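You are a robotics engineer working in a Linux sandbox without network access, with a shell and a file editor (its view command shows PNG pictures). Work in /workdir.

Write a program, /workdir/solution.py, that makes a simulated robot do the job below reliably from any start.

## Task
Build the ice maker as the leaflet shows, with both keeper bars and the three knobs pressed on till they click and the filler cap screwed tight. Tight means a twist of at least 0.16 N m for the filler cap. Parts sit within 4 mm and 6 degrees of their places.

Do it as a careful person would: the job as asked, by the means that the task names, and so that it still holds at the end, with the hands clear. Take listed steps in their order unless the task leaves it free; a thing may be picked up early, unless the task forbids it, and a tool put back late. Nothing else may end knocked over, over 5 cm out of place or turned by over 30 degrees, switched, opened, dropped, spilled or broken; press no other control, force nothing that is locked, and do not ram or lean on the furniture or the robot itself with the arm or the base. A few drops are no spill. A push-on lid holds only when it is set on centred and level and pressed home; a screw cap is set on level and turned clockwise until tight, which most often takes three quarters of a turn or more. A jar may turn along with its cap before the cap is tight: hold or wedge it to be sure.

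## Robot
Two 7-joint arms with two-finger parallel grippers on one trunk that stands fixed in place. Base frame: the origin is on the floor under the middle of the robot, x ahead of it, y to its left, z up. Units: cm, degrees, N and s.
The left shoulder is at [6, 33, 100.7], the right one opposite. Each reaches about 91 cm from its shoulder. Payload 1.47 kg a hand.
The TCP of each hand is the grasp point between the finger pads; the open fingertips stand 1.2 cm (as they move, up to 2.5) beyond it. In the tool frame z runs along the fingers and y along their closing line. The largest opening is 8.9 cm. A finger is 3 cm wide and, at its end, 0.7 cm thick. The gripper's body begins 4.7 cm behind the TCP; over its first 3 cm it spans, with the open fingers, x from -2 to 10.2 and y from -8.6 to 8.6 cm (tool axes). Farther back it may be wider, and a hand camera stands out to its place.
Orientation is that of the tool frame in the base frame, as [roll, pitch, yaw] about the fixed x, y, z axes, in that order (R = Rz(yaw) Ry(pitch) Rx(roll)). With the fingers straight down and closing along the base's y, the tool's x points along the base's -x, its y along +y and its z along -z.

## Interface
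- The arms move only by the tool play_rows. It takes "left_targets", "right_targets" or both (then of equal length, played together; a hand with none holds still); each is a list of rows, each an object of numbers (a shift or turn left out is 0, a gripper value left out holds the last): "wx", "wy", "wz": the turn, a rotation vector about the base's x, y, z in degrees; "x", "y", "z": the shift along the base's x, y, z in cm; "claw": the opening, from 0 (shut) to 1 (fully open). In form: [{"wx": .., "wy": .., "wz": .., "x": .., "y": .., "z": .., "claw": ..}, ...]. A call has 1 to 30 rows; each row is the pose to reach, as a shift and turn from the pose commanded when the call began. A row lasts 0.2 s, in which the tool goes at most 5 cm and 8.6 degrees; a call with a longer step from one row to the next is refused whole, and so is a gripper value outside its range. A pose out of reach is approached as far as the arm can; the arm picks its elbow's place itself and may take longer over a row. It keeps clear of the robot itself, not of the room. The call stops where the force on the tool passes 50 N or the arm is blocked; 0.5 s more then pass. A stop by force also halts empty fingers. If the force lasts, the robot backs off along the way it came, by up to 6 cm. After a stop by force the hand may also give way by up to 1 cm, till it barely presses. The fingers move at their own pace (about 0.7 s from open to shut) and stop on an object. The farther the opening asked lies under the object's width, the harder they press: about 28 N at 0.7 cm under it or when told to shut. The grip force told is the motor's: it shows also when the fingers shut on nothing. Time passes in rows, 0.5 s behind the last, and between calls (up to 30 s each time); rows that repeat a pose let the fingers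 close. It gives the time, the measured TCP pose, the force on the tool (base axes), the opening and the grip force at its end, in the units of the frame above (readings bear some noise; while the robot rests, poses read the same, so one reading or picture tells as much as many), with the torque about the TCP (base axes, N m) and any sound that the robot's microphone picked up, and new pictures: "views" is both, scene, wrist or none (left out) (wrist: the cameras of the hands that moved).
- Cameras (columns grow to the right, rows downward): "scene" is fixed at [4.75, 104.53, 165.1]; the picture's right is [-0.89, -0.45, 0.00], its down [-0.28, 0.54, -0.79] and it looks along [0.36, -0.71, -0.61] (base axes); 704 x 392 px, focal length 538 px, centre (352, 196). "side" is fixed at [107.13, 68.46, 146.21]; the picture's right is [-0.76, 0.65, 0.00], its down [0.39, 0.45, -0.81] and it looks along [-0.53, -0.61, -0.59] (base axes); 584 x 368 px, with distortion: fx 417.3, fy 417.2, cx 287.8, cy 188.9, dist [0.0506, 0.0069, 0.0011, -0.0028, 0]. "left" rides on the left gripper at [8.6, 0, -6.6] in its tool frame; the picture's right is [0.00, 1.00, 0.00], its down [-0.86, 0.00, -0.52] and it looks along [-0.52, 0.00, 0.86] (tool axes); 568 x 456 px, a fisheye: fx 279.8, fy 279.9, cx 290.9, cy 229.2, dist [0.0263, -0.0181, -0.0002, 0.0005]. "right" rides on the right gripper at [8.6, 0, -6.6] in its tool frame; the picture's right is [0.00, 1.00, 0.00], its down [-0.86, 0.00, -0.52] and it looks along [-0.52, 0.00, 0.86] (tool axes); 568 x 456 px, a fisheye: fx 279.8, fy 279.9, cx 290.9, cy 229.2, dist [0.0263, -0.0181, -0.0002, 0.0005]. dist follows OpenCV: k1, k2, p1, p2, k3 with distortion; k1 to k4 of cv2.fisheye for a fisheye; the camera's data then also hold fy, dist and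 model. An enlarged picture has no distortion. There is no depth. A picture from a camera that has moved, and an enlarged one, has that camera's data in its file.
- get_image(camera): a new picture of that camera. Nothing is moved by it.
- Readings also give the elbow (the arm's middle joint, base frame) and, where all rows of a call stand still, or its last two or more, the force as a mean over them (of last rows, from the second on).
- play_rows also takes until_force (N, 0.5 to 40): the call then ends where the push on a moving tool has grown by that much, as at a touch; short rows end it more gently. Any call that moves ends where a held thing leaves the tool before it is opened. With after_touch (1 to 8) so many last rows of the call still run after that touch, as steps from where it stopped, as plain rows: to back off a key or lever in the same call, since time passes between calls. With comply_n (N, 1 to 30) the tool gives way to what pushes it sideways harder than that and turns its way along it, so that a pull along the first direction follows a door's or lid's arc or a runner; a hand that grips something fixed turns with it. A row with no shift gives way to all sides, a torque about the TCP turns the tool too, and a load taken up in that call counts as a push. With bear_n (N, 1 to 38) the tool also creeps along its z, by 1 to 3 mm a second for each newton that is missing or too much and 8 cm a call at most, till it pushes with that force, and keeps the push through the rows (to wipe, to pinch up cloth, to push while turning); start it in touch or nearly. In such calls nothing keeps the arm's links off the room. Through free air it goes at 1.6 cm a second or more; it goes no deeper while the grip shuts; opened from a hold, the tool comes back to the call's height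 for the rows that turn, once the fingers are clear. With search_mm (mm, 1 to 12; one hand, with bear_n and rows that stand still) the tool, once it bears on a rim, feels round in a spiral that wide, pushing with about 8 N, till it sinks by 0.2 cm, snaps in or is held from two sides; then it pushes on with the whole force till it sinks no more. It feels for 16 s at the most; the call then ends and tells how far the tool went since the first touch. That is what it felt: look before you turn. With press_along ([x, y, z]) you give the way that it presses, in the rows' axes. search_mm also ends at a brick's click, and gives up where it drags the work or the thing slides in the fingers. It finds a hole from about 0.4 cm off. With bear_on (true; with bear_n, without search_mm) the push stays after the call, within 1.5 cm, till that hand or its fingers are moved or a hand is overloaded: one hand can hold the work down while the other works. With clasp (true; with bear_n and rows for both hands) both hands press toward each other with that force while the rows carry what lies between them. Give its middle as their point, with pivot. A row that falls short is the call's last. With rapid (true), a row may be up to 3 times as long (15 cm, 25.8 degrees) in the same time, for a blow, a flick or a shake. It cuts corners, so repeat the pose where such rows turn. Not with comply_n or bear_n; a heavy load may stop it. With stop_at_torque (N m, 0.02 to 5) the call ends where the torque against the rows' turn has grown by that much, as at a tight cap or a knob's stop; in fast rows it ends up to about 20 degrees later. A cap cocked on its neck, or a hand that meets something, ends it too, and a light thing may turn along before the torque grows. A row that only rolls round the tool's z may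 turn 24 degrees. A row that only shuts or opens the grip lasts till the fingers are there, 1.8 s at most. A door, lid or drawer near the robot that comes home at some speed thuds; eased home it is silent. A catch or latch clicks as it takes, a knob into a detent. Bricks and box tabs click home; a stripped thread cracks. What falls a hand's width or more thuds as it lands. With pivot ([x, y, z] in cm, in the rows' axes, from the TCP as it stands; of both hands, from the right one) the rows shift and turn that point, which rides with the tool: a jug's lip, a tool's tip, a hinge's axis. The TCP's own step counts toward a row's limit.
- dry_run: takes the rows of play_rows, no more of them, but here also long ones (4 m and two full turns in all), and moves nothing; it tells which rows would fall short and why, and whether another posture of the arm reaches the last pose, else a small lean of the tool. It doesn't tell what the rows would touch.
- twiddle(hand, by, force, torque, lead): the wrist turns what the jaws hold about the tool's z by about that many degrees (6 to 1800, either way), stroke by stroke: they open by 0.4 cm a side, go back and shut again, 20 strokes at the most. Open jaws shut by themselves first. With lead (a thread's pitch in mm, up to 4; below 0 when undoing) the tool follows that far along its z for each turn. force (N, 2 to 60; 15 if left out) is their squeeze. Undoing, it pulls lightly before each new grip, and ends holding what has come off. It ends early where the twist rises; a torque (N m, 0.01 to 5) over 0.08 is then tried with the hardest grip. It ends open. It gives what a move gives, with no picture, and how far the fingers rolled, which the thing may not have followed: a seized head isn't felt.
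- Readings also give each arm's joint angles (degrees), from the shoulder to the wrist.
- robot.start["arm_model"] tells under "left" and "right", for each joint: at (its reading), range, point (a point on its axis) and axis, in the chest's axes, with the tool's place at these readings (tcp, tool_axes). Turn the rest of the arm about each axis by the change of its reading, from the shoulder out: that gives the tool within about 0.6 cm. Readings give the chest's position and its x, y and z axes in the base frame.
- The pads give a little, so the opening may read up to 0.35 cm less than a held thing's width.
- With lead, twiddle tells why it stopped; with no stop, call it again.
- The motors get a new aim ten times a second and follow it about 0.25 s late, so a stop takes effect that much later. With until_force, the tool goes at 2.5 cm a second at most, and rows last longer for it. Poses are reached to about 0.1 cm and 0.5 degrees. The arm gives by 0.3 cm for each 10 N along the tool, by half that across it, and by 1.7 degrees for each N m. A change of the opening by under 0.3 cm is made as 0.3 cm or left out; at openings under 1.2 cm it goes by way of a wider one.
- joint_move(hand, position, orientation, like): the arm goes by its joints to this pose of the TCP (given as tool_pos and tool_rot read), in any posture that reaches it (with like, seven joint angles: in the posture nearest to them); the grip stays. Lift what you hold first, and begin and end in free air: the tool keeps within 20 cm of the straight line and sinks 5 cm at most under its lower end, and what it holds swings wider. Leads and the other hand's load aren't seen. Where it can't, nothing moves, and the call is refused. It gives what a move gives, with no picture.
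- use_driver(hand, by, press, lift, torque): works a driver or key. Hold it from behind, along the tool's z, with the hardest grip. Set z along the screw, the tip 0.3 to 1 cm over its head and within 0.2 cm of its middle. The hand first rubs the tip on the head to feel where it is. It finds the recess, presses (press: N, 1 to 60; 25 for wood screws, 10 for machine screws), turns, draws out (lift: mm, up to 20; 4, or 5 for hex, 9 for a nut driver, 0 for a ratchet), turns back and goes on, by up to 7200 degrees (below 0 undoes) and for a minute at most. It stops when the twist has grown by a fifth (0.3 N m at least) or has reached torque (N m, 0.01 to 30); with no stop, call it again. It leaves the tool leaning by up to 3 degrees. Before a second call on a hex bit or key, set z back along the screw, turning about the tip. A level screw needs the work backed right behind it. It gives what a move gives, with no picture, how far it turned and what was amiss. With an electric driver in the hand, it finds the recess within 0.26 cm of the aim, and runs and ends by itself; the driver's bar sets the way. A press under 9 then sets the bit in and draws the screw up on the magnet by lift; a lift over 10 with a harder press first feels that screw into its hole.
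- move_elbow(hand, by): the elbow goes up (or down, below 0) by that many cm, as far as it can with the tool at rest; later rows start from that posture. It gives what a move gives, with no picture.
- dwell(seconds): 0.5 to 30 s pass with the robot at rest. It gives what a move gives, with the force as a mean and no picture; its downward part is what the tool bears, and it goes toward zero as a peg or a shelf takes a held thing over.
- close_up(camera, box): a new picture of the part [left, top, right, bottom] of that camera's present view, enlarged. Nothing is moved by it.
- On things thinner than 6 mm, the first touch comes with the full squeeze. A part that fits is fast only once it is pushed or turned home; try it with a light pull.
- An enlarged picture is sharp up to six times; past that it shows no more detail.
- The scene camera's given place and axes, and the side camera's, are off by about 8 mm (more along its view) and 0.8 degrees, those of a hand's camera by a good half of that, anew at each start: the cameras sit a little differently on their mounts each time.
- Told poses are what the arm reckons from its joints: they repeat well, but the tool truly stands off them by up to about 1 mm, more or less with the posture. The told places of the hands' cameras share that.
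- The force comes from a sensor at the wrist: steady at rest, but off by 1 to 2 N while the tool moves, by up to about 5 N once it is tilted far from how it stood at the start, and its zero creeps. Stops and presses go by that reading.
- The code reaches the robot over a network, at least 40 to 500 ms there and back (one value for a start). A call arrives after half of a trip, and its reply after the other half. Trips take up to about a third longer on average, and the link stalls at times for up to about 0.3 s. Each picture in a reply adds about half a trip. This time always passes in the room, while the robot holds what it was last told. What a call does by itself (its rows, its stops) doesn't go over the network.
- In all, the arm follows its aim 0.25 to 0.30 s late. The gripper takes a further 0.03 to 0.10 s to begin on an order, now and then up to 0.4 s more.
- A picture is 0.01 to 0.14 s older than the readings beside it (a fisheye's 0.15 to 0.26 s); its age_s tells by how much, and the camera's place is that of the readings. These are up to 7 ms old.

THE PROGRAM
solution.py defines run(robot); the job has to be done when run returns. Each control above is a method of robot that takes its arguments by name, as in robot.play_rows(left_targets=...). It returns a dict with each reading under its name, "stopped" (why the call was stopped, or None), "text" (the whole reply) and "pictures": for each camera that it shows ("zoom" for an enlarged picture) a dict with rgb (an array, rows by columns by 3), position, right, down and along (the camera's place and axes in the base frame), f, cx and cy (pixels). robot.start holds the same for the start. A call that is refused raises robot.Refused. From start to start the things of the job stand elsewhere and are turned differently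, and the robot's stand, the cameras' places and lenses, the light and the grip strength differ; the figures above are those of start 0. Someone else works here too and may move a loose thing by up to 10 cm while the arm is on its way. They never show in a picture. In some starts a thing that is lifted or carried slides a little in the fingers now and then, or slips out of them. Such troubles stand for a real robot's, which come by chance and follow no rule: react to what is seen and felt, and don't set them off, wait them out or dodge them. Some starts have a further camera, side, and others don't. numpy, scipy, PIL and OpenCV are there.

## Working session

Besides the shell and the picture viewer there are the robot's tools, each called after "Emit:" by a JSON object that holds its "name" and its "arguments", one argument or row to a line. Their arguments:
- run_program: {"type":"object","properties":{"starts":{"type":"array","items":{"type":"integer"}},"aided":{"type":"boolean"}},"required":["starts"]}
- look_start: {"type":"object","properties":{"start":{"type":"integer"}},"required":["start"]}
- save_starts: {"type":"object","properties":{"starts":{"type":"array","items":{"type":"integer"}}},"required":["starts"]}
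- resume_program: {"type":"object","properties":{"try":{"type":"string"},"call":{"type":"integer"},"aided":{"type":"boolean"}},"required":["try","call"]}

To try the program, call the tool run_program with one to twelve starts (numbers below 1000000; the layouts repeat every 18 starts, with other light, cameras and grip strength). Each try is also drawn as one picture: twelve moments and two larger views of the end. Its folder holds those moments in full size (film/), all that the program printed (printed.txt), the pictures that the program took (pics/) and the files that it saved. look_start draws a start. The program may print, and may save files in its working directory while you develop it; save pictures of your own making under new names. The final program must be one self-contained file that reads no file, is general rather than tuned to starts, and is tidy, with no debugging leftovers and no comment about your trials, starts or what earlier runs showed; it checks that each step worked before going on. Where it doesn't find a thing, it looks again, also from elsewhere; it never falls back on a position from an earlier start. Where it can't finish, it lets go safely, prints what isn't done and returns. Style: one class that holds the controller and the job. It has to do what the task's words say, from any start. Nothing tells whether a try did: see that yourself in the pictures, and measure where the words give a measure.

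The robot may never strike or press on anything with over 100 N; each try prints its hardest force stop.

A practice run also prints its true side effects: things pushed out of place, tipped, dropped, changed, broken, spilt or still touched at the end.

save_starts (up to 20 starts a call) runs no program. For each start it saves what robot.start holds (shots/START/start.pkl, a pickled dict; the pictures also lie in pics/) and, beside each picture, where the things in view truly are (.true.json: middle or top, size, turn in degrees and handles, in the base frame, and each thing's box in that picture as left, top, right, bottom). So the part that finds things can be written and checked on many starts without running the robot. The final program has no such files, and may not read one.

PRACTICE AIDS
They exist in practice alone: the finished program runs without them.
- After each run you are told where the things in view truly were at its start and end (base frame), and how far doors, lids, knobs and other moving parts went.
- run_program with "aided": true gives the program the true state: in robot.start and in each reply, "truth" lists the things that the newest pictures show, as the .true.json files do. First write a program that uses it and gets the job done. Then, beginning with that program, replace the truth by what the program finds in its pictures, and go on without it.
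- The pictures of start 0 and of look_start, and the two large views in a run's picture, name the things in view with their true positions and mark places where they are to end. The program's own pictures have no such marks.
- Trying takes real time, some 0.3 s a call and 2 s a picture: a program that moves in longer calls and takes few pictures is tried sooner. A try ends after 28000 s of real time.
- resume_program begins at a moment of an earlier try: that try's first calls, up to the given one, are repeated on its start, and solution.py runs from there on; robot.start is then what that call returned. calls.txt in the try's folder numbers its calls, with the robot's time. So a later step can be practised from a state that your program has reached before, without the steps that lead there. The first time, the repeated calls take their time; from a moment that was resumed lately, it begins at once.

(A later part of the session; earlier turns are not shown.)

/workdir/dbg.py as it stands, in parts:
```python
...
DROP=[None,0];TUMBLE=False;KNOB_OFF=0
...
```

Emit:
{"name": "run_program", "arguments": {
  "starts": [111,114,118,119,120,121,122,123,124,125],
  "aided": true
}}

```text
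start 111: the program ran to its end; ended at 978 s after 371 calls; force stops 0; side effects: none; picture: runs/027_start111/film.png
truly, at the start (base frame, cm): ice maker frame middle [54.8, 4.9, 80.0], turned -1.0 degrees; ice drawer middle [47.3, 34.0, 77.0], turned -93.0 degrees; ice tray middle [63.1, -14.2, 76.5], turned -90.0 degrees; ice tray middle [63.1, -23.0, 76.5], turned -90.0 degrees; ice tray middle [63.2, -31.8, 76.5], turned -90.0 degrees; ice maker cover middle [65.2, 33.0, 76.8], turned -93.0 degrees; water strainer middle [41.5, -28.0, 76.3], turned -90.0 degrees; keeper bar middle [51.6, -23.0, 75.4], turned -90.0 degrees; keeper bar middle [47.4, -23.0, 75.4], turned -90.0 degrees; twist knob middle [41.2, -11.2, 76.2], turned -90.0 degrees; twist knob middle [41.2, -16.8, 76.2], turned -90.0 degrees; twist knob middle [41.2, -22.4, 76.2], turned -90.0 degrees; filler cap middle [41.5, -34.4, 76.3], turned -90.0 degrees; ice maker parts board middle [55.0, -23.0, 74.5], turned -90.0 degrees
truly, at the end (base frame, cm): ice maker frame middle [44.2, 10.4, 80.0], turned -8.0 degrees; ice drawer middle [44.3, 9.7, 76.7], turned -8.0 degrees; ice tray middle [50.6, 8.4, 82.3], turned -8.0 degrees; ice tray middle [44.2, 9.5, 79.6], turned -8.0 degrees; ice tray middle [58.6, -22.3, 76.5], turned -80.0 degrees; ice maker cover middle [65.2, 33.0, 76.8], turned -93.0 degrees; water strainer middle [41.5, -28.0, 76.3], turned -90.0 degrees; keeper bar middle [51.6, -23.0, 75.4], turned -90.0 degrees; keeper bar middle [47.4, -23.0, 75.4], turned -90.0 degrees; twist knob middle [41.2, -11.2, 76.2], turned -90.0 degrees; twist knob middle [41.2, -16.8, 76.2], turned -90.0 degrees; twist knob middle [41.2, -22.4, 76.2], turned -90.0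 degrees; filler cap middle [41.5, -34.4, 76.3], turned -90.0 degrees; ice maker parts board middle [55.0, -23.0, 74.5], turned -90.0 degrees; ice maker top board middle [56.3, 33.5, 74.4], turned -93.0 degrees; lemon curd jar middle [41.5, 73.5, 76.1], turned -90.0 degrees
tray: it slipped out (emulated)
tray: the fingers met something
tray: the fingers met something
tray: the grip missed
tray: it does not sit in its place
tray: it rests too high
tray: it rests too high
tray: the grip missed
tray: it rests too high
tray: it rests too high
Stopped: stopped in row 22 (right hand): the held thing left the tool; the commanded pose is now the measured one
Stopped: it slipped out
Not done: tray, keeper bar, knob, cover, strainer, filler cap, screwing the cap tight
real 3128 s, cpu 567 s, pictures 67, calls 371, 237 MB

start 114: the program ran to its end; ended at 1454 s after 411 calls; force stops 0; side effects: none; picture: runs/027_start114/film.png
truly, at the start (base frame, cm): ice maker frame middle [62.6, 9.7, 80.0], turned -18.0 degrees; ice drawer middle [53.2, 41.0, 77.0], turned -91.0 degrees; ice tray middle [67.7, -9.0, 76.5], turned -87.0 degrees; ice tray middle [68.2, -17.8, 76.5], turned -87.0 degrees; ice tray middle [68.7, -26.5, 76.5], turned -87.0 degrees; ice maker cover middle [71.1, 40.7, 76.8], turned -91.0 degrees; water strainer middle [46.9, -24.0, 76.3], turned -87.0 degrees; keeper bar middle [56.7, -18.4, 75.4], turned -87.0 degrees; keeper bar middle [52.5, -18.7, 75.4], turned -87.0 degrees; twist knob middle [45.7, -7.2, 76.2], turned -87.0 degrees; twist knob middle [46.0, -12.8, 76.2], turned -87.0 degrees; twist knob middle [46.3, -18.4, 76.2], turned -87.0 degrees; filler cap middle [47.3, -30.4, 76.3], turned -87.0 degrees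; ice maker parts board middle [60.1, -18.2, 74.5], turned -87.0 degrees; ice maker top board middle [62.2, 40.9, 74.4], turned -91.0 degrees
truly, at the end (base frame, cm): ice maker frame middle [52.1, 9.0, 80.0], turned 0.0 degrees; ice drawer middle [52.1, 8.3, 76.7], turned 0.0 degrees; ice tray middle [79.8, 11.4, 75.7], turned -14.0 degrees; ice tray middle [58.7, 7.9, 82.3], turned 0.0 degrees; ice tray middle [72.0, 8.3, 75.7], turned -4.0 degrees; ice maker cover middle [71.1, 40.7, 76.8], turned -91.0 degrees; water strainer middle [46.9, -24.0, 76.3], turned -87.0 degrees; keeper bar middle [56.7, -18.4, 75.4], turned -87.0 degrees; keeper bar middle [52.5, -18.7, 75.4], turned -87.0 degrees; twist knob middle [45.7, -7.2, 76.2], turned -87.0 degrees; twist knob middle [46.0, -12.8, 76.2], turned -87.0 degrees; twist knob middle [46.3, -18.4, 76.2], turned -87.0 degrees; filler cap middle [47.3, -30.4, 76.3], turned -87.0 degrees; ice maker top board middle [62.2, 40.9, 74.4], turned -91.0 degrees; ice maker parts board middle [60.1, -18.2, 74.5], turned -87.0 degrees
tray: it slipped out (emulated)
tray: it slipped out (emulated)
tray: it is not to be seen
tray: it is not to be seen
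tray: it is not to be seen
Stopped: tray has failed too often
Not done: tray, keeper bar, knob, cover, strainer, filler cap, screwing the cap tight
real 4632 s, cpu 1389 s, pictures 106, calls 411, 253 MB

start 118: the program ran to its end; ended at 1204 s after 485 calls; force stops 0; side effects: none; picture: runs/027_start118/film.png
truly, at the start (base frame, cm): ice maker frame middle [66.9, 12.3, 80.0], turned -85.0 degrees; ice drawer middle [54.0, 41.8, 77.0], turned 83.0 degrees; ice tray middle [71.4, -9.0, 76.5], turned -87.0 degrees; ice tray middle [71.9, -17.8, 76.5], turned -87.0 degrees; ice tray middle [72.4, -26.6, 76.5], turned -87.0 degrees; ice maker cover middle [74.8, 37.3, 76.8], turned -89.0 degrees; water strainer middle [50.6, -24.0, 76.3], turned -87.0 degrees; keeper bar middle [60.4, -18.4, 75.4], turned -87.0 degrees; keeper bar middle [56.2, -18.6, 75.4], turned -87.0 degrees; twist knob middle [49.4, -7.2, 76.2], turned -87.0 degrees; twist knob middle [49.7, -12.8, 76.2], turned -87.0 degrees; twist knob middle [50.0, -18.4, 76.2], turned -87.0 degrees; filler cap middle [50.9, -30.3, 76.3], turned -87.0 degrees; ice maker parts board middle [63.8, -18.2, 74.5], turned -87.0 degrees
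truly, at the end (base frame, cm): ice maker frame middle [56.5, 10.5, 80.0], turned 0.0 degrees; ice drawer middle [56.4, 9.6, 76.7], turned -1.0 degrees; ice tray middle [63.1, 9.3, 82.3], turned 0.0 degrees; ice tray middle [56.5, 9.4, 82.3], turned -1.0 degrees; ice tray middle [49.9, 9.4, 82.3], turned 0.0 degrees; ice maker cover middle [74.8, 37.3, 76.8], turned -89.0 degrees; water strainer middle [50.6, -24.0, 76.3], turned -87.0 degrees; keeper bar middle [56.6, 16.8, 83.8], turned 180.0 degrees; keeper bar middle [56.2, -2.9, 74.6], turned -177.0 degrees; twist knob middle [49.4, -7.2, 76.2], turned -87.0 degrees; twist knob middle [49.7, -12.8, 76.2], turned -87.0 degrees; twist knob middle [50.0, -18.4, 76.2], turned -87.0 degrees; filler cap middle [50.9, -30.3, 76.3], turned -87.0 degrees; ice maker top board middle [65.8, 40.1, 74.4], turned -100.0 degrees; ice maker parts board middle [63.8, -18.2, 74.5], turned -87.0 degrees
keeper bar: the holes missed the pegs
keeper bar: it slipped out (emulated)
keeper bar: the fingers met something
keeper bar: the fingers met something
keeper bar: the grip missed
keeper bar: the grip missed
keeper bar: the fingers met something
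keeper bar: the grip missed
keeper bar: the grip missed
keeper bar: the grip missed
keeper bar: the grip missed
Stopped: keeper bar has failed too often
Not done: keeper bar, knob, cover, strainer, filler cap, screwing the cap tight
real 3127 s, cpu 517 s, pictures 94, calls 485, 254 MB

start 119: the program ran to its end; ended at 1033 s after 371 calls; force stops 0; side effects: none; picture: runs/027_start119/film.png
truly, at the start (base frame, cm): ice maker frame middle [71.3, 6.6, 80.0], turned 96.0 degrees; ice drawer middle [53.2, 25.2, 77.0], turned -91.0 degrees; ice tray middle [71.3, -14.1, 76.5], turned -88.0 degrees; ice tray middle [71.6, -22.9, 76.5], turned -88.0 degrees; ice tray middle [71.9, -31.7, 76.5], turned -88.0 degrees; ice maker cover middle [73.9, 35.0, 76.8], turned -90.0 degrees; water strainer middle [50.1, -28.6, 76.3], turned -88.0 degrees; keeper bar middle [60.0, -23.3, 75.4], turned -88.0 degrees; keeper bar middle [55.9, -23.4, 75.4], turned -88.0 degrees; twist knob middle [49.3, -11.8, 76.2], turned -88.0 degrees; twist knob middle [49.5, -17.4, 76.2], turned -88.0 degrees; twist knob middle [49.6, -23.0, 76.2], turned -88.0 degrees; filler cap middle [50.3, -35.0, 76.3], turned -88.0 degrees; ice maker top board middle [65.0, 35.0, 74.4], turned -90.0 degrees
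truly, at the end (base frame, cm): ice maker frame middle [53.8, 4.8, 80.0], turned -3.0 degrees; ice drawer middle [53.8, 4.0, 76.7], turned -3.0 degrees; ice tray middle [60.4, 3.4, 82.4], turned -3.0 degrees; ice tray middle [53.8, 3.7, 82.3], turned -3.0 degrees; ice tray middle [60.8, -0.2, 85.9], turned -6.0 degrees; ice maker cover middle [73.9, 35.0, 76.8], turned -90.0 degrees; water strainer middle [50.1, -28.6, 76.3], turned -88.0 degrees; keeper bar middle [60.0, -23.3, 75.4], turned -88.0 degrees; keeper bar middle [55.9, -23.4, 75.4], turned -88.0 degrees; twist knob middle [49.3, -11.8, 76.2], turned -88.0 degrees; twist knob middle [49.5, -17.4, 76.2], turned -88.0 degrees; twist knob middle [49.6, -23.0, 76.2], turned -88.0 degrees; filler cap middle [50.3, -35.0, 76.3], turned -88.0 degrees; ice maker parts board middle [63.4, -23.2, 74.5], turned -88.0 degrees; ice maker top board middle [65.0, 35.0, 74.4], turned -90.0 degrees; lemon curd jar middle [51.5, 73.5, 76.1], turned -90.0 degrees
tray: it slipped out (emulated)
tray: the fingers met something
tray: the fingers met something
tray: the frame is not where it was
tray: the frame is not where it was
tray: the grip missed
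tray: the grip missed
tray: the grip missed
tray: the grip missed
tray: the grip missed
Stopped: tray has failed too often
Not done: tray, keeper bar, knob, cover, strainer, filler cap, screwing the cap tight
real 3457 s, cpu 758 s, pictures 77, calls 371, 238 MB

start 120: the program ran to its end; ended at 2069 s after 728 calls; force stops 0; side effects: none; picture: runs/027_start120/film.png
truly, at the start (base frame, cm): ice maker frame middle [49.9, 5.8, 80.0], turned 38.0 degrees; ice drawer middle [37.4, 35.2, 77.0], turned 96.0 degrees; ice tray middle [58.1, -19.2, 76.5], turned -90.0 degrees; ice tray middle [58.1, -28.0, 76.5], turned -90.0 degrees; ice tray middle [58.1, -36.8, 76.5], turned -90.0 degrees; ice maker cover middle [58.6, 29.7, 76.8], turned -5.0 degrees; water strainer middle [36.5, -33.0, 76.3], turned -90.0 degrees; keeper bar middle [46.6, -28.0, 75.4], turned -90.0 degrees; keeper bar middle [41.8, -17.8, 75.4], turned 95.0 degrees; twist knob middle [36.2, -16.2, 76.2], turned -90.0 degrees; twist knob middle [36.2, -21.8, 76.2], turned -90.0 degrees; twist knob middle [36.2, -27.4, 76.2], turned -90.0 degrees; filler cap middle [36.5, -39.4, 76.3], turned -90.0 degrees; ice maker parts board middle [50.0, -28.0, 74.5], turned -90.0 degrees; ice maker leaflet middle [82.7, -6.6, 87.3], turned -80.0 degrees
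truly, at the end (base frame, cm): ice maker frame middle [41.2, 6.3, 80.0], turned 0.0 degrees; ice drawer middle [41.3, 5.4, 76.7], turned 0.0 degrees; ice tray middle [47.8, 5.0, 82.3], turned 0.0 degrees; ice tray middle [34.7, 5.1, 82.3], turned 0.0 degrees; ice tray middle [41.2, 5.2, 82.3], turned 0.0 degrees; ice maker cover middle [58.6, 29.7, 76.8], turned -5.0 degrees; water strainer middle [36.5, -33.0, 76.3], turned -90.0 degrees; keeper bar middle [41.3, 12.6, 83.8], turned 180.0 degrees; keeper bar middle [38.4, -5.9, 74.7], turned -4.0 degrees; twist knob middle [36.2, -16.2, 76.2], turned -90.0 degrees; twist knob middle [36.2, -21.8, 76.2], turned -90.0 degrees; twist knob middle [36.2, -27.4, 76.2], turned -90.0 degrees; filler cap middle [36.5, -39.4, 76.3], turned -90.0 degrees; ice maker parts board middle [50.0, -28.0, 74.5], turned -90.0 degrees; ice maker top board middle [49.1, 34.4, 74.4], turned -93.0 degrees; pepper relish jar middle [44.7, 68.5, 76.1], turned -99.0 degrees
moving the frame: it is not where it was
calibrating: the views of the frame disagree
tray: it slipped out (emulated)
tray: the fingers met something
tray: the fingers met something
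tray: it slipped out (emulated)
tray: the fingers met something
keeper bar: it slipped out (emulated)
keeper bar: the grip missed
keeper bar: the grip missed
keeper bar: the fingers met something
keeper bar: the fingers met something
keeper bar: the grip missed
keeper bar: the grip missed
keeper bar: the grip missed
keeper bar: the grip missed
keeper bar: the grip missed
keeper bar: the grip missed
keeper bar: the grip missed
keeper bar: the grip missed
keeper bar: the grip missed
keeper bar: the grip missed
Stopped: keeper bar has failed too often
Not done: keeper bar, knob, cover, strainer, filler cap, screwing the cap tight
real 4641 s, cpu 948 s, pictures 138, calls 728, 273 MB

start 121: the program ran to its end; ended at 1058 s after 540 calls; force stops 0; side effects: none; picture: runs/027_start121/film.png
truly, at the start (base frame, cm): ice maker frame middle [47.2, 5.3, 80.0], turned -154.0 degrees; ice drawer middle [38.6, 40.3, 77.0], turned -109.0 degrees; ice tray middle [58.1, -14.2, 76.5], turned -90.0 degrees; ice tray middle [58.1, -23.0, 76.5], turned -90.0 degrees; ice tray middle [58.1, -31.8, 76.5], turned -90.0 degrees; ice maker cover middle [60.4, 31.8, 76.8], turned -93.0 degrees; water strainer middle [36.5, -28.0, 76.3], turned -90.0 degrees; keeper bar middle [46.6, -23.0, 75.4], turned -90.0 degrees; keeper bar middle [41.8, -29.8, 75.4], turned 86.0 degrees; twist knob middle [36.2, -11.2, 76.2], turned -90.0 degrees; twist knob middle [36.2, -16.8, 76.2], turned -90.0 degrees; twist knob middle [36.2, -22.4, 76.2], turned -90.0 degrees; filler cap middle [36.5, -34.4, 76.3], turned -90.0 degrees; ice maker parts board middle [50.0, -23.0, 74.5], turned -90.0 degrees; ice maker top board middle [51.5, 32.3, 74.4], turned -93.0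 degrees; ice maker leaflet middle [84.3, 1.5, 87.3], turned -79.0 degrees
truly, at the end (base frame, cm): ice maker frame middle [46.2, 7.6, 80.0], turned -1.0 degrees; ice drawer middle [46.2, 6.8, 76.7], turned -1.0 degrees; ice tray middle [52.7, 6.5, 82.3], turned -1.0 degrees; ice tray middle [46.1, 6.6, 82.3], turned -1.0 degrees; ice tray middle [39.5, 6.6, 82.3], turned -1.0 degrees; ice maker cover middle [46.3, 7.5, 86.2], turned 179.0 degrees; water strainer middle [46.2, 7.6, 88.2], turned -60.0 degrees; keeper bar middle [46.2, 13.9, 83.8], turned 180.0 degrees; keeper bar middle [46.1, 1.3, 83.8], turned -1.0 degrees; twist knob middle [46.0, -1.0, 82.4], turned -1.0 degrees; twist knob middle [52.6, -1.1, 82.4], turned 179.0 degrees; twist knob middle [39.4, -0.9, 82.4], turned -1.0 degrees; filler cap middle [46.3, 7.5, 88.8], turned 127.0 degrees; ice maker parts board middle [50.0, -23.0, 74.5], turned -90.0 degrees; ice maker top board middle [51.5, 32.3, 74.4], turned -93.0 degrees; pepper relish jar middle [44.7, 73.5, 76.1], turned -99.0 degrees
drawer: stopped in row 2 (left hand): the arm was blocked; the commanded pose is now the measured one
tray: it rests too high
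keeper bar: it slipped out (emulated)
knob: stopped in row 17 (right hand): the held thing left the tool; the commanded pose is now the measured one
The ice maker is built.
real 2378 s, cpu 202 s, pictures 71, calls 540, 229 MB

start 122: the program ran to its end; ended at 1485 s after 538 calls; force stops 0; side effects: none; picture: runs/027_start122/film.png
truly, at the start (base frame, cm): ice maker frame middle [54.1, 10.7, 80.0], turned -101.0 degrees; ice drawer middle [37.1, 49.2, 77.0], turned -111.0 degrees; ice tray middle [61.0, -8.7, 76.5], turned -90.0 degrees; ice tray middle [61.0, -17.5, 76.5], turned -90.0 degrees; ice tray middle [61.0, -26.3, 76.5], turned -90.0 degrees; ice maker cover middle [60.8, 40.9, 76.8], turned -91.0 degrees; water strainer middle [39.4, -22.6, 76.3], turned -90.0 degrees; keeper bar middle [49.5, -17.6, 75.4], turned -90.0 degrees; keeper bar middle [45.3, -17.6, 75.4], turned -90.0 degrees; twist knob middle [39.1, -5.8, 76.2], turned -90.0 degrees; twist knob middle [39.1, -11.4, 76.2], turned -90.0 degrees; twist knob middle [39.1, -17.0, 76.2], turned -90.0 degrees; filler cap middle [35.5, -29.7, 76.1], turned 71.0 degrees; ice maker parts board middle [52.9, -17.6, 74.5], turned -90.0 degrees
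truly, at the end (base frame, cm): ice maker frame middle [39.6, 16.7, 80.0], turned 4.0 degrees; ice drawer middle [39.8, 16.0, 76.7], turned 4.0 degrees; ice tray middle [46.3, 16.1, 82.3], turned 4.0 degrees; ice tray middle [39.8, 15.7, 82.3], turned 4.0 degrees; ice tray middle [33.2, 15.1, 79.6], turned 3.0 degrees; ice maker cover middle [60.8, 40.9, 76.8], turned -91.0 degrees; water strainer middle [39.4, -22.6, 76.3], turned -90.0 degrees; keeper bar middle [49.5, -17.6, 75.4], turned -90.0 degrees; keeper bar middle [45.3, -17.6, 75.4], turned -90.0 degrees; twist knob middle [39.1, -5.8, 76.2], turned -90.0 degrees; twist knob middle [39.1, -11.4, 76.2], turned -90.0 degrees; twist knob middle [39.1, -17.0, 76.2], turned -90.0 degrees; filler cap middle [35.5, -29.7, 76.1], turned 71.0 degrees; ice maker top board middle [51.9, 41.0, 74.4], turned -91.0 degrees; ice maker parts board middle [52.9, -17.6, 74.5], turned -90.0 degrees
tray: it slipped out (emulated)
tray: it slipped out (emulated)
tray: the fingers met something
tray: the fingers met something
tray: the grip missed
tray: the fingers met something
tray: the fingers met something
tray: the fingers met something
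tray: it rests too high
tray: it rests too high
tray: it does not sit in its place
Stopped: tray has failed too often
Not done: tray, keeper bar, knob, cover, strainer, filler cap, screwing the cap tight
real 4168 s, cpu 934 s, pictures 113, calls 538, 259 MB

start 123: the program ran to its end; ended at 1381 s after 518 calls; force stops 0; side effects: none; picture: runs/027_start123/film.png
truly, at the start (base frame, cm): ice maker frame middle [56.2, 13.3, 80.0], turned 90.0 degrees; ice drawer middle [37.2, 46.1, 77.0], turned 82.0 degrees; ice tray middle [58.0, -8.7, 76.5], turned -87.0 degrees; ice tray middle [58.5, -17.5, 76.5], turned -87.0 degrees; ice tray middle [58.9, -26.3, 76.5], turned -87.0 degrees; ice maker cover middle [61.9, 39.1, 76.7], turned 83.0 degrees; water strainer middle [37.1, -23.7, 76.3], turned -87.0 degrees; keeper bar middle [47.0, -18.1, 75.4], turned -87.0 degrees; keeper bar middle [41.6, -11.4, 75.4], turned 92.0 degrees; twist knob middle [35.9, -6.9, 76.2], turned -87.0 degrees; twist knob middle [36.2, -12.5, 76.2], turned -87.0 degrees; twist knob middle [36.5, -18.1, 76.2], turned -87.0 degrees; filler cap middle [37.5, -30.1, 76.3], turned -87.0 degrees; ice maker parts board middle [50.3, -18.0, 74.5], turned -87.0 degrees
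truly, at the end (base frame, cm): ice maker frame middle [45.2, 22.1, 80.0], turned -1.0 degrees; ice drawer middle [45.3, 21.3, 76.7], turned -1.0 degrees; ice tray middle [51.8, 20.8, 82.3], turned -1.0 degrees; ice tray middle [45.2, 21.0, 82.3], turned -1.0 degrees; ice tray middle [38.6, 21.0, 82.3], turned -1.0 degrees; ice maker cover middle [62.0, 39.2, 76.7], turned 83.0 degrees; water strainer middle [37.1, -23.7, 76.3], turned -87.0 degrees; keeper bar middle [44.0, 9.2, 74.6], turned -177.0 degrees; keeper bar middle [45.3, 28.4, 83.8], turned -1.0 degrees; twist knob middle [35.9, -6.9, 76.2], turned -87.0 degrees; twist knob middle [36.2, -12.5, 76.2], turned -87.0 degrees; twist knob middle [36.5, -18.1, 76.2], turned -87.0 degrees; filler cap middle [37.5, -30.1, 76.3], turned -87.0 degrees; ice maker top board middle [50.0, 42.6, 74.4], turned -95.0 degrees; ice maker parts board middle [50.3, -18.0, 74.5], turned -87.0 degrees
tray: stopped in row 10 (right hand): the held thing left the tool; the commanded pose is now the measured one
keeper bar: the grip missed
keeper bar: it slipped out (emulated)
keeper bar: the grip missed
keeper bar: the grip missed
keeper bar: the grip missed
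keeper bar: the grip missed
keeper bar: stopped in row 2 (right hand): the arm was blocked (forearm on something outside); the commanded pose is now the measured one
keeper bar: it slipped out (emulated)
keeper bar: the fingers met something
keeper bar: the fingers met something
keeper bar: the grip missed
keeper bar: the grip missed
Stopped: keeper bar has failed too often
Not done: keeper bar, knob, cover, strainer, filler cap, screwing the cap tight
real 3266 s, cpu 509 s, pictures 99, calls 518, 252 MB

start 124: the program ran to its end; ended at 1121 s after 414 calls; force stops 0; side effects: none; picture: runs/027_start124/film.png
truly, at the start (base frame, cm): ice maker frame middle [54.2, 5.6, 80.0], turned -130.0 degrees; ice drawer middle [42.2, 33.0, 77.0], turned -89.0 degrees; ice tray middle [58.1, -14.2, 76.5], turned -90.0 degrees; ice tray middle [58.1, -23.0, 76.5], turned -90.0 degrees; ice tray middle [58.1, -31.8, 76.5], turned -90.0 degrees; ice maker cover middle [60.1, 33.3, 76.8], turned -89.0 degrees; water strainer middle [36.5, -28.0, 76.3], turned -90.0 degrees; keeper bar middle [46.6, -23.0, 75.4], turned -90.0 degrees; keeper bar middle [42.4, -23.0, 75.4], turned -90.0 degrees; twist knob middle [36.2, -11.2, 76.2], turned -90.0 degrees; twist knob middle [36.2, -16.8, 76.2], turned -90.0 degrees; twist knob middle [36.2, -22.4, 76.2], turned -90.0 degrees; filler cap middle [36.5, -34.4, 76.3], turned -90.0 degrees; ice maker parts board middle [50.0, -23.0, 74.5], turned -90.0 degrees
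truly, at the end (base frame, cm): ice maker frame middle [39.9, 12.5, 80.0], turned 2.0 degrees; ice drawer middle [40.0, 11.7, 76.7], turned 1.0 degrees; ice tray middle [46.5, 11.6, 82.3], turned 2.0 degrees; ice tray middle [39.9, 11.4, 82.3], turned 2.0 degrees; ice tray middle [33.7, 11.4, 79.6], turned -2.0 degrees; ice maker cover middle [60.1, 33.3, 76.8], turned -89.0 degrees; water strainer middle [36.5, -28.0, 76.3], turned -90.0 degrees; keeper bar middle [46.6, -23.0, 75.4], turned -90.0 degrees; keeper bar middle [42.4, -23.0, 75.4], turned -90.0 degrees; twist knob middle [36.2, -11.2, 76.2], turned -90.0 degrees; twist knob middle [36.2, -16.8, 76.2], turned -90.0 degrees; twist knob middle [36.2, -22.4, 76.2], turned -90.0 degrees; filler cap middle [36.5, -34.4, 76.3], turned -90.0 degrees; ice maker parts board middle [50.0, -23.0, 74.5], turned -90.0 degrees; ice maker top board middle [51.2, 33.2, 74.4], turned -89.0 degrees; pepper relish jar middle [44.7, 73.5, 76.1], turned -99.0 degrees
tray: it slipped out (emulated)
tray: the fingers met something
tray: the fingers met something
tray: the frame is not where it was
tray: the frame is not where it was
tray: the grip missed
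tray: the grip missed
tray: it does not sit in its place
tray: the fingers met something
tray: the fingers met something
Stopped: tray has failed too often
Not done: tray, keeper bar, knob, cover, strainer, filler cap, screwing the cap tight
real 3514 s, cpu 745 s, pictures 81, calls 414, 239 MB

start 125: the program ran to its end; ended at 1542 s after 648 calls; force stops 0; side effects: none; picture: runs/027_start125/film.png
truly, at the start (base frame, cm): ice maker frame middle [58.7, 6.3, 80.0], turned -19.0 degrees; ice drawer middle [52.5, 38.8, 77.0], turned -104.0 degrees; ice tray middle [68.1, -14.2, 76.5], turned -90.0 degrees; ice tray middle [68.1, -23.0, 76.5], turned -90.0 degrees; ice tray middle [68.1, -31.8, 76.5], turned -90.0 degrees; ice maker cover middle [69.9, 34.4, 76.8], turned -104.0 degrees; water strainer middle [46.5, -28.0, 76.3], turned -90.0 degrees; keeper bar middle [56.6, -23.0, 75.4], turned -90.0 degrees; keeper bar middle [52.4, -23.0, 75.4], turned -90.0 degrees; twist knob middle [46.2, -11.2, 76.2], turned -90.0 degrees; twist knob middle [46.2, -16.8, 76.2], turned -90.0 degrees; twist knob middle [46.2, -22.4, 76.2], turned -90.0 degrees; filler cap middle [46.5, -34.4, 76.3], turned -90.0 degrees; ice maker parts board middle [60.0, -23.0, 74.5], turned -90.0 degrees
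truly, at the end (base frame, cm): ice maker frame middle [51.9, 16.8, 80.0], turned 0.0 degrees; ice drawer middle [52.1, 16.1, 76.7], turned 0.0 degrees; ice tray middle [58.5, 15.6, 82.3], turned 0.0 degrees; ice tray middle [51.9, 15.7, 82.3], turned -1.0 degrees; ice tray middle [45.3, 15.7, 82.3], turned 0.0 degrees; ice maker cover middle [69.9, 34.4, 76.8], turned -104.0 degrees; water strainer middle [46.5, -28.0, 76.3], turned -90.0 degrees; keeper bar middle [54.2, 3.6, 74.7], turned 179.0 degrees; keeper bar middle [52.0, 23.1, 83.8], turned 179.0 degrees; twist knob middle [46.2, -11.2, 76.2], turned -90.0 degrees; twist knob middle [46.2, -16.8, 76.2], turned -90.0 degrees; twist knob middle [46.2, -22.4, 76.2], turned -90.0 degrees; filler cap middle [46.5, -34.4, 76.3], turned -90.0 degrees; ice maker parts board middle [60.0, -23.0, 74.5], turned -90.0 degrees; ice maker top board middle [61.2, 36.6, 74.4], turned -104.0 degrees; lemon curd jar middle [46.5, 73.5, 76.1], turned -90.0 degrees
keeper bar: it slipped out (emulated)
keeper bar: the grip missed
keeper bar: the grip missed
keeper bar: the grip missed
keeper bar: the grip missed
keeper bar: the grip missed
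keeper bar: the grip missed
keeper bar: the grip missed
keeper bar: stopped (right hand): the arm was blocked (forearm on something outside); the commanded pose is now the measured one
keeper bar: the grip missed
keeper bar: the grip missed
keeper bar: the grip missed
keeper bar: the grip missed
keeper bar: the grip missed
keeper bar: the grip missed
keeper bar: the grip missed
keeper bar: the grip missed
Stopped: keeper bar has failed too often
Not done: keeper bar, knob, cover, strainer, filler cap, screwing the cap tight
real 3685 s, cpu 600 s, pictures 126, calls 648, 266 MB
```

```bash
cd /workdir; cat > sh2.sh <<'E'
#!/bin/bash
# sh2.sh run nth-drop lines
f=$(ls -d runs/$1*)/log.txt
awk -v n=$2 '/DROP hemmed/{c++} c>=n' $f | grep -v "joint \|^> recover\|^> find_frame\|^> bring" | grep -v "^   c.*q\[.*t[0-9]*  $" | sed -E 's/ T\[[^]]*\]//; s/ q\[[^]]*\] e\[[^]]*\]//' | cut -c1-200 | head -$3
E
chmod +x sh2.sh; ./sh2.sh 027_start125 1 40; echo; ./sh2.sh 027_start118 1 34
```

```text
  DROP hemmed [1.66, -12.47, 13.99]
   c173 play_ r [53.66, -8.47, 90.74] [180.0, -0.2, 1.9] F[-0.1, 0.1, -0.1] w3.41 t331  ['heard: thud']
keeper bar: it slipped out (emulated)
    truth#30 [('frame', [52.1, 4.0, 80.0], 0.0, 0), ('drawer', [52.0, 3.2, 76.7], 0.0, 0)]
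    truth#31 [('bar', [53.7, -4.3, 74.7], -179.0, 90)]
  spot#31 [('keeper barSide', [53.4, -4.4, 75.5], 1, 1.27), ('keeper barSide', [39.9, -5.0, 77.4], -91, 1.11), ('keeper barSide', [49.0, 5.0, 83.4], 94, 1.03)]
> examine keeper bar [53.4, -4.4, 75.5, 1] [52.1, 10.3, 86.8, 0]
    truth#32 [('bar', [53.7, -4.3, 74.7], -179.0, 90)]
    fit#32 keeper barSide at [53.48, -4.33, 75.53] [-0.0, -0.0, 0.8] moved [0.1, 0.12, 0.0] [-0.0, -0.0, 0.0] a0.88 n218 t0.99 k1.0 s1.24
   c194 play_ l [41.67, 4.0, 86.56] [-179.9, -0.1, -90.1] F[0.0, -0.3, 0.5] w2.47 t392 {'until_force': 5} 
   c196 play_ l [41.69, 12.94, 86.59] [-179.9, 0.0, -90.2] F[0.1, -0.8, 0.3] w0.41 t398 {'until_force': 15} 
    truth#33 [('frame', [52.1, 12.9, 80.0], 0.0, 0), ('drawer', [52.1, 12.1, 76.7], 0.0, 0)]
  MADE ROOM [52.01, 12.86, 74.01] -0.2
    truth#34 [('bar', [53.7, -4.3, 74.7], -179.0, 90)]
  spot#34 [('keeper bar', [52.4, -23.0, 74.8], 90, 1.33), ('keeper barSide', [53.4, -4.5, 75.5], 1, 1.29), ('keeper barSide', [39.1, -6.8, 75.7], 90, 1.13)]
> examine keeper bar [53.5, -4.3, 75.5, 1] [52.0, 19.2, 86.8, 0]
    truth#35 [('bar', [53.7, -4.3, 74.7], -179.0, 90)]
    fit#35 keeper barSide at [53.66, -4.36, 75.54] [-0.1, -0.0, 0.8] moved [0.18, -0.03, 0.0] [-0.0, -0.0, 0.0] a0.95 n269 t1.00 k1.0 s1.31
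   c213 play_ r [53.59, -4.31, 77.74] [-180.0, -0.1, 0.7] F[0.2, -0.1, 0.3] w3.12 t453 {'until_force': 5} 
keeper bar: the grip missed
    truth#36 [('frame', [52.1, 12.9, 80.0], 0.0, 0), ('drawer', [52.1, 12.1, 76.7], 0.0, 0)]
    truth#37 [('bar', [53.7, -3.0, 74.7], 180.0, 90)]
  spot#37 [('keeper barSide', [53.6, -3.2, 75.5], 0, 1.27), ('keeper barSide', [52.0, 5.8, 74.7], 0, 1.08), ('keeper bar', [49.2, 4.8, 78.9], 0, 1.03)]
> examine keeper bar [53.6, -3.2, 75.5, 0] [52.0, 19.2, 86.8, 0]
    truth#38 [('bar', [53.7, -3.0, 74.7], 180.0, 90)]
    fit#38 keeper barSide at [53.65, -3.04, 75.54] [-0.0, -0.0, -0.0] moved [0.07, 0.16, 0.01] [-0.0, -0.0, 0.0] a0.96 n269 t0.99 k1.0 s1.32
   c234 play_ l [41.69, 12.85, 86.59] [-180.0, 0.0, -90.1] F[0.0, 0.2, 0.3] w2.47 t518 {'until_force': 5} 
   c236 play_ l [41.66, 14.81, 86.61] [180.0, 0.0, -90.3] F[-0.3, -1.0, 0.2] w0.41 t521 {'until_force': 15} 
    truth#39 [('frame', [52.1, 14.8, 80.0], 0.0, 0), ('drawer', [52.1, 14.1, 76.7], 0.0, 0)]
  MADE ROOM [52.02, 14.81, 74.01] -0.3
    truth#40 [('bar', [53.7, -3.0, 74.7], 180.0, 90)]
  spot#40 [('keeper barSide', [54.1, -3.5, 77.1], 0, 1.23), ('keeper bar', [52.4, -22.7, 75.6], 90, 1.2), ('keeper barSide', [39.0, -7.2, 75.4], 89, 1.11)]
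> examine keeper bar [53.7, -3.0, 75.5, 0] [52.1, 21.1, 86.8, 0]
    truth#41 [('bar', [53.7, -3.0, 74.7], 180.0, 90)]
    fit#41 keeper barSide at [53.68, -3.03, 75.54] [-0.0, -0.0, 0.1] moved [0.03, 0.01, -0.0] [-0.0, -0.0, 0.1] a0.96 n269 t1.00 k1.0 s1.32
   c253 play_ r [53.61, -3.0, 77.8] [-179.9, -0.2, 0.0] F[0.2, 0.3, 0.1] w3.17 t572 {'until_force': 5} 
keeper bar: the grip missed
    truth#42 [('frame', [52.1, 14.8, 80.0], 0.0, 0), ('drawer', [52.1, 14.1, 76.7], 0.0, 0)]
    truth#43 []
  spot#43 [('keeper bar', [52.4, -22.6, 75.9], 90, 1.26), ('keeper barSide', [53.5, -1.6, 75.5], 0, 1.24), ('keeper barSide', [38.6, -6.7, 74.7], 91, 1.13)]

  DROP hemmed [-0.47, -11.98, 14.05]
   c237 play_ r [56.06, -2.82, 90.82] [-179.8, -0.1, 3.6] F[0.1, -0.1, 0.4] w3.38 t441  ['heard: thud']
keeper bar: it slipped out (emulated)
    truth#38 [('frame', [56.6, 9.0, 80.0], 0.0, 0), ('drawer', [56.5, 8.2, 76.7], -1.0, 0)]
    truth#39 [('bar', [56.2, -2.9, 74.6], -177.0, 0)]
  spot#39 [('keeper bar', [56.2, -2.8, 74.0], 3, 1.34), ('keeper barSide', [46.1, 5.1, 81.4], 89, 1.16)]
> examine keeper bar [56.2, -2.8, 74.0, 3] [56.5, 2.9, 86.8, 0]
    truth#40 [('bar', [56.2, -2.9, 74.6], -177.0, 0)]
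    fit#40 keeper bar at [56.23, -2.84, 73.99] [-0.0, -0.0, 3.3] moved [0.01, -0.04, 0.0] [-0.0, -0.0, -0.0] a1.00 n276 t1.00 k1.0 s1.36
   c252 play_ r [56.33, -2.93, 81.05] [-179.7, 0.1, 3.4] F[0.3, -1.5, 0.7] w2.74 t491 {'until_force': 5} ["stopped in row 4 (right hand): the force on the tool changed by as much as was asked; the com
keeper bar: the fingers met something
    truth#41 [('frame', [56.6, 9.8, 80.0], 0.0, 0), ('drawer', [56.5, 8.9, 76.7], -1.0, 0)]
    truth#42 [('bar', [56.2, -2.9, 74.6], -177.0, 0)]
  spot#42 [('keeper bar', [56.2, -2.8, 74.0], 3, 1.33), ('keeper barSide', [43.7, 1.6, 74.7], -91, 1.13)]
> examine keeper bar [56.2, -2.8, 74.0, 3] [56.5, 3.6, 86.8, 0]
    truth#43 [('bar', [56.2, -2.9, 74.6], -177.0, 0)]
    fit#43 keeper bar at [56.14, -2.74, 73.98] [-0.0, 0.0, 3.5] moved [-0.09, 0.06, -0.01] [-0.0, 0.0, 0.1] a1.00 n275 t1.00 k1.0 s1.36
   c268 play_ r [56.2, -2.68, 80.53] [-179.9, -0.5, 3.6] F[-0.3, -1.2, 1.2] w2.77 t540 {'until_force': 5} ["stopped in row 4 (right hand): the force on the tool changed by as much as was asked; the co
keeper bar: the fingers met something
    truth#44 [('frame', [56.5, 10.5, 80.0], 0.0, 0), ('drawer', [56.4, 9.6, 76.7], -1.0, 0)]
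    truth#45 [('bar', [56.2, -2.9, 74.6], -177.0, 0)]
  spot#45 [('keeper barSide', [44.7, 2.1, 77.5], -89, 1.16), ('keeper barSide', [44.6, -5.0, 77.1], 91, 1.15)]
> examine keeper bar [44.7, 2.1, 77.5, -89] [56.5, 4.3, 86.8, 0]
    truth#46 []
    truth#47 []
    truth#48 []
  spot#48 [('keeper bar', [46.2, 13.1, 83.2], 90, 1.1), ('keeper barSide', [53.6, 13.5, 81.1], -89, 1.08)]
> examine keeper bar [46.1, 5.1, 81.4, 89] [56.5, 4.3, 86.8, 0]
    truth#49 [('tray', [49.9, 9.4, 82.3], 0.0, 90)]
    truth#50 [('tray', [49.9, 9.4, 82.3], 0.0, 90)]
> examine keeper bar [46.2, 13.1, 83.2, 90] [56.5, 4.3, 86.8, 0]
    truth#51 [('tray', [49.9, 9.4, 82.3], 0.0, 90)]
    truth#52 [('tray', [49.9, 9.4, 82.3], 0.0, 90)]
    truth#53 [('drawer', [56.4, 9.6, 76.7], -1.0, 0)]
```

```bash
cd /workdir; ./sh2.sh 027_start111 1 42; echo; ./sh2.sh 027_start114 2 30
```

```text
  DROP hemmed [14.33, -1.52, 13.98]
   c135 play_ r [61.53, 4.46, 92.9] [179.7, 0.1, 87.0] F[0.2, -0.1, 0.0] w2.39 t256  ['heard: thud']
tray: it slipped out (emulated)
    truth#24 [('frame', [47.1, 6.0, 80.0], 0.0, 0), ('drawer', [46.9, 5.2, 76.7], 0.0, 0)]
    truth#25 [('tray', [61.6, 3.2, 75.7], -3.0, 90)]
  spot#25 [('tray', [61.6, 4.3, 74.0], -3, 1.32), ('traySideA', [55.9, 6.5, 86.4], -94, 0.97), ('tray', [54.3, 10.9, 82.3], 0, 0.82)]
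> examine tray [61.6, 4.3, 74.0, -3] [47.0, 5.9, 86.6, 0]
    truth#26 [('tray', [61.6, 3.2, 75.7], -3.0, 90)]
    fit#26 tray at [61.63, 4.36, 74.02] [-0.0, 0.0, -3.1] moved [0.08, 0.03, -0.01] [-0.0, 0.0, -0.0] a0.83 n400 t1.00 k1.0 s1.21
   c152 play_ r [61.81, 4.34, 82.9] [-180.0, 0.4, 86.7] F[0.4, -0.2, 0.6] w2.43 t309 {'until_force': 5} ["stopped in row 2 (right hand): the force on the tool changed by as much as was asked; the comm
tray: the fingers met something
    truth#27 [('frame', [46.3, 6.1, 80.0], 0.0, 0), ('drawer', [46.2, 5.3, 76.7], -1.0, 0)]
    truth#28 [('tray', [61.6, 3.2, 75.7], -3.0, 90)]
  spot#28 [('tray', [61.6, 4.3, 74.0], -3, 1.34), ('traySideA', [55.2, 6.8, 86.0], -93, 0.92)]
> examine tray [61.6, 4.3, 74.0, -3] [46.3, 5.9, 86.6, 0]
    truth#29 [('tray', [61.6, 3.2, 75.7], -3.0, 90)]
    fit#29 tray at [61.6, 4.35, 74.01] [0.0, 0.0, -3.1] moved [0.01, 0.05, -0.03] [0.0, 0.0, -0.0] a0.85 n400 t1.00 k1.0 s1.22
   c168 play_ r [61.74, 4.36, 82.54] [-179.9, 0.3, 86.8] F[0.3, -0.2, 0.3] w2.43 t362 {'until_force': 5} ["stopped in row 2 (right hand): the force on the tool changed by as much as was asked; the com
tray: the fingers met something
    truth#30 [('frame', [46.0, 6.1, 80.0], -1.0, 0), ('drawer', [45.9, 5.3, 76.7], -1.0, 0)]
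    truth#31 [('tray', [61.6, 3.2, 75.7], -3.0, 90)]
  spot#31 [('tray', [61.5, 1.7, 74.0], 177, 1.04), ('traySideB', [54.2, 3.6, 83.8], -88, 0.91)]
> examine tray [61.5, 1.7, 74.0, 177] [45.9, 6.0, 86.6, 0]
    truth#32 [('tray', [61.6, 3.2, 75.7], -3.0, 90)]
    fit#32 tray at [61.32, 1.88, 73.9] [2.4, -3.4, 177.0] moved [-0.14, 0.2, -0.14] [2.3, 1.5, 0.2] a0.69 n400 t0.83 k0.7 s0.99
   c188 play_ l [35.56, 6.12, 86.61] [-179.9, -0.1, -90.6] F[0.2, 0.3, 0.6] w2.49 t425 {'until_force': 5} 
   c190 play_ l [35.48, 12.11, 86.61] [-180.0, 0.0, -90.7] F[-0.5, -0.4, 0.9] w0.40 t429 {'until_force': 15} 
    truth#33 [('frame', [45.9, 12.0, 80.0], -1.0, 0), ('drawer', [45.9, 11.3, 76.7], -1.0, 0)]
  MADE ROOM [45.94, 11.91, 74.03] -0.8
    truth#34 [('tray', [61.6, 3.2, 75.7], -3.0, 90)]
  spot#34 [('tray', [61.4, 1.7, 74.1], 177, 1.0), ('traySideB', [52.6, 14.1, 84.1], 83, 0.86), ('traySideA', [52.6, 8.6, 84.1], 96, 0.85)]
> examine tray [61.3, 1.9, 73.9, 177] [45.9, 11.9, 86.6, -1]
    truth#35 [('tray', [61.6, 3.2, 75.7], -3.0, 90)]
    truth#36 [('tray', [61.6, 3.2, 75.7], -3.0, 90)]
    truth#37 [('tray', [61.6, 3.2, 75.7], -3.0, 90)]
  spot#37 [('tray', [61.4, 1.7, 74.0], 177, 1.04), ('traySideB', [51.6, 11.8, 83.5], 85, 0.98), ('traySideA', [51.6, 3.5, 85.2], 179, 0.92)]
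> examine tray [61.4, 1.7, 74.0, 177] [45.9, 11.9, 86.6, -1]
    truth#38 [('tray', [61.6, 3.2, 75.7], -3.0, 90)]
    truth#39 [('tray', [61.6, 3.2, 75.7], -3.0, 90)]
> examine tray [51.6, 11.8, 83.5, 85] [45.9, 11.9, 86.6, -1]
    truth#40 [('tray', [51.9, 10.6, 82.3], -2.0, 90)]
    fit#40 traySideB at [51.3, 11.73, 83.77] [1.8, -1.2, 86.7] moved [-0.3, -0.02, 0.32] [-0.6, -18.9, 1.3] a0.63 n206 t1.00 k1.0 s1.00

  DROP hemmed [10.97, -2.37, 14.0]
   c170 play_ r [63.07, 6.74, 92.85] [179.9, -0.2, 89.4] F[0.2, -0.3, 0.2] w2.42 t415  ['heard: thud']
tray: it slipped out (emulated)
   c174 play_ r [62.85, 6.75, 95.78] [179.9, -0.3, 89.5] F[0.6, -0.3, 0.4] w1.47 t420  ['right hand out of reach, approached as far as the arm can: row 1 (row 1: the arm is stretched; short by 2.2 cm 
    truth#32 [('frame', [52.1, 9.0, 80.0], 0.0, 0), ('drawer', [52.1, 8.3, 76.7], 0.0, 0)]
    truth#33 []
  spot#33 [('tray', [71.9, 9.7, 74.0], -4, 1.31), ('traySideA', [60.1, 9.8, 85.4], -91, 0.99), ('tray', [60.3, 4.5, 81.8], -179, 0.8)]
> examine tray [71.9, 9.7, 74.0, -4] [52.1, 9.0, 86.5, 0]
    truth#34 [('tray', [72.0, 8.3, 75.7], -4.0, 90)]
  spot#34 [('tray', [72.0, 9.5, 73.9], -4, 1.36), ('tray', [80.0, 12.6, 74.1], -14, 1.32), ('traySideB', [58.6, 9.4, 83.6], 90, 0.94)]
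> examine tray [72.0, 9.5, 73.9, -4] [52.1, 9.0, 86.5, 0]
> examine tray [60.1, 9.8, 85.4, -91] [52.1, 9.0, 86.5, 0]
> examine tray [80.0, 12.6, 74.1, -14] [52.1, 9.0, 86.5, 0]
    truth#35 []
  spot#35 [('tray', [72.0, 9.5, 73.9], -4, 1.34), ('tray', [80.1, 12.5, 73.9], -14, 1.31), ('traySideA', [60.1, 9.1, 83.7], -93, 1.04)]
> examine tray [72.0, 9.5, 73.9, -4] [52.1, 9.0, 86.5, 0]
> examine tray [60.1, 9.1, 83.7, -93] [52.1, 9.0, 86.5, 0]
> examine tray [80.1, 12.5, 73.9, -14] [52.1, 9.0, 86.5, 0]
    truth#36 []
  spot#36 [('traySideA', [52.7, -1.4, 86.6], 162, 0.79), ('tray', [71.8, 5.5, 74.7], -179, 0.68)]
> examine tray [71.8, 5.5, 74.7, -179] [52.1, 9.0, 86.5, 0]
> examine tray [52.7, -1.4, 86.6, 162] [52.1, 9.0, 86.5, 0]
    truth#37 []
    truth#38 []
    truth#39 [('drawer', [52.1, 8.3, 76.7], 0.0, 0)]
  spot#39 [('traySideB', [57.0, 9.2, 83.9], 91, 1.07), ('tray', [61.4, 3.4, 80.7], -178, 0.77)]
> examine tray [57.0, 9.2, 83.9, 91] [52.1, 9.0, 86.5, 0]
    truth#40 [('frame', [52.1, 9.0, 80.0], 0.0, 0), ('tray', [58.7, 7.9, 82.3], 0.0, 90)]
    truth#41 [('frame', [52.1, 9.0, 80.0], 0.0, 0), ('tray', [58.7, 7.9, 82.3], 0.0, 90)]
> examine tray [61.4, 3.4, 80.7, -178] [52.1, 9.0, 86.5, 0]
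```

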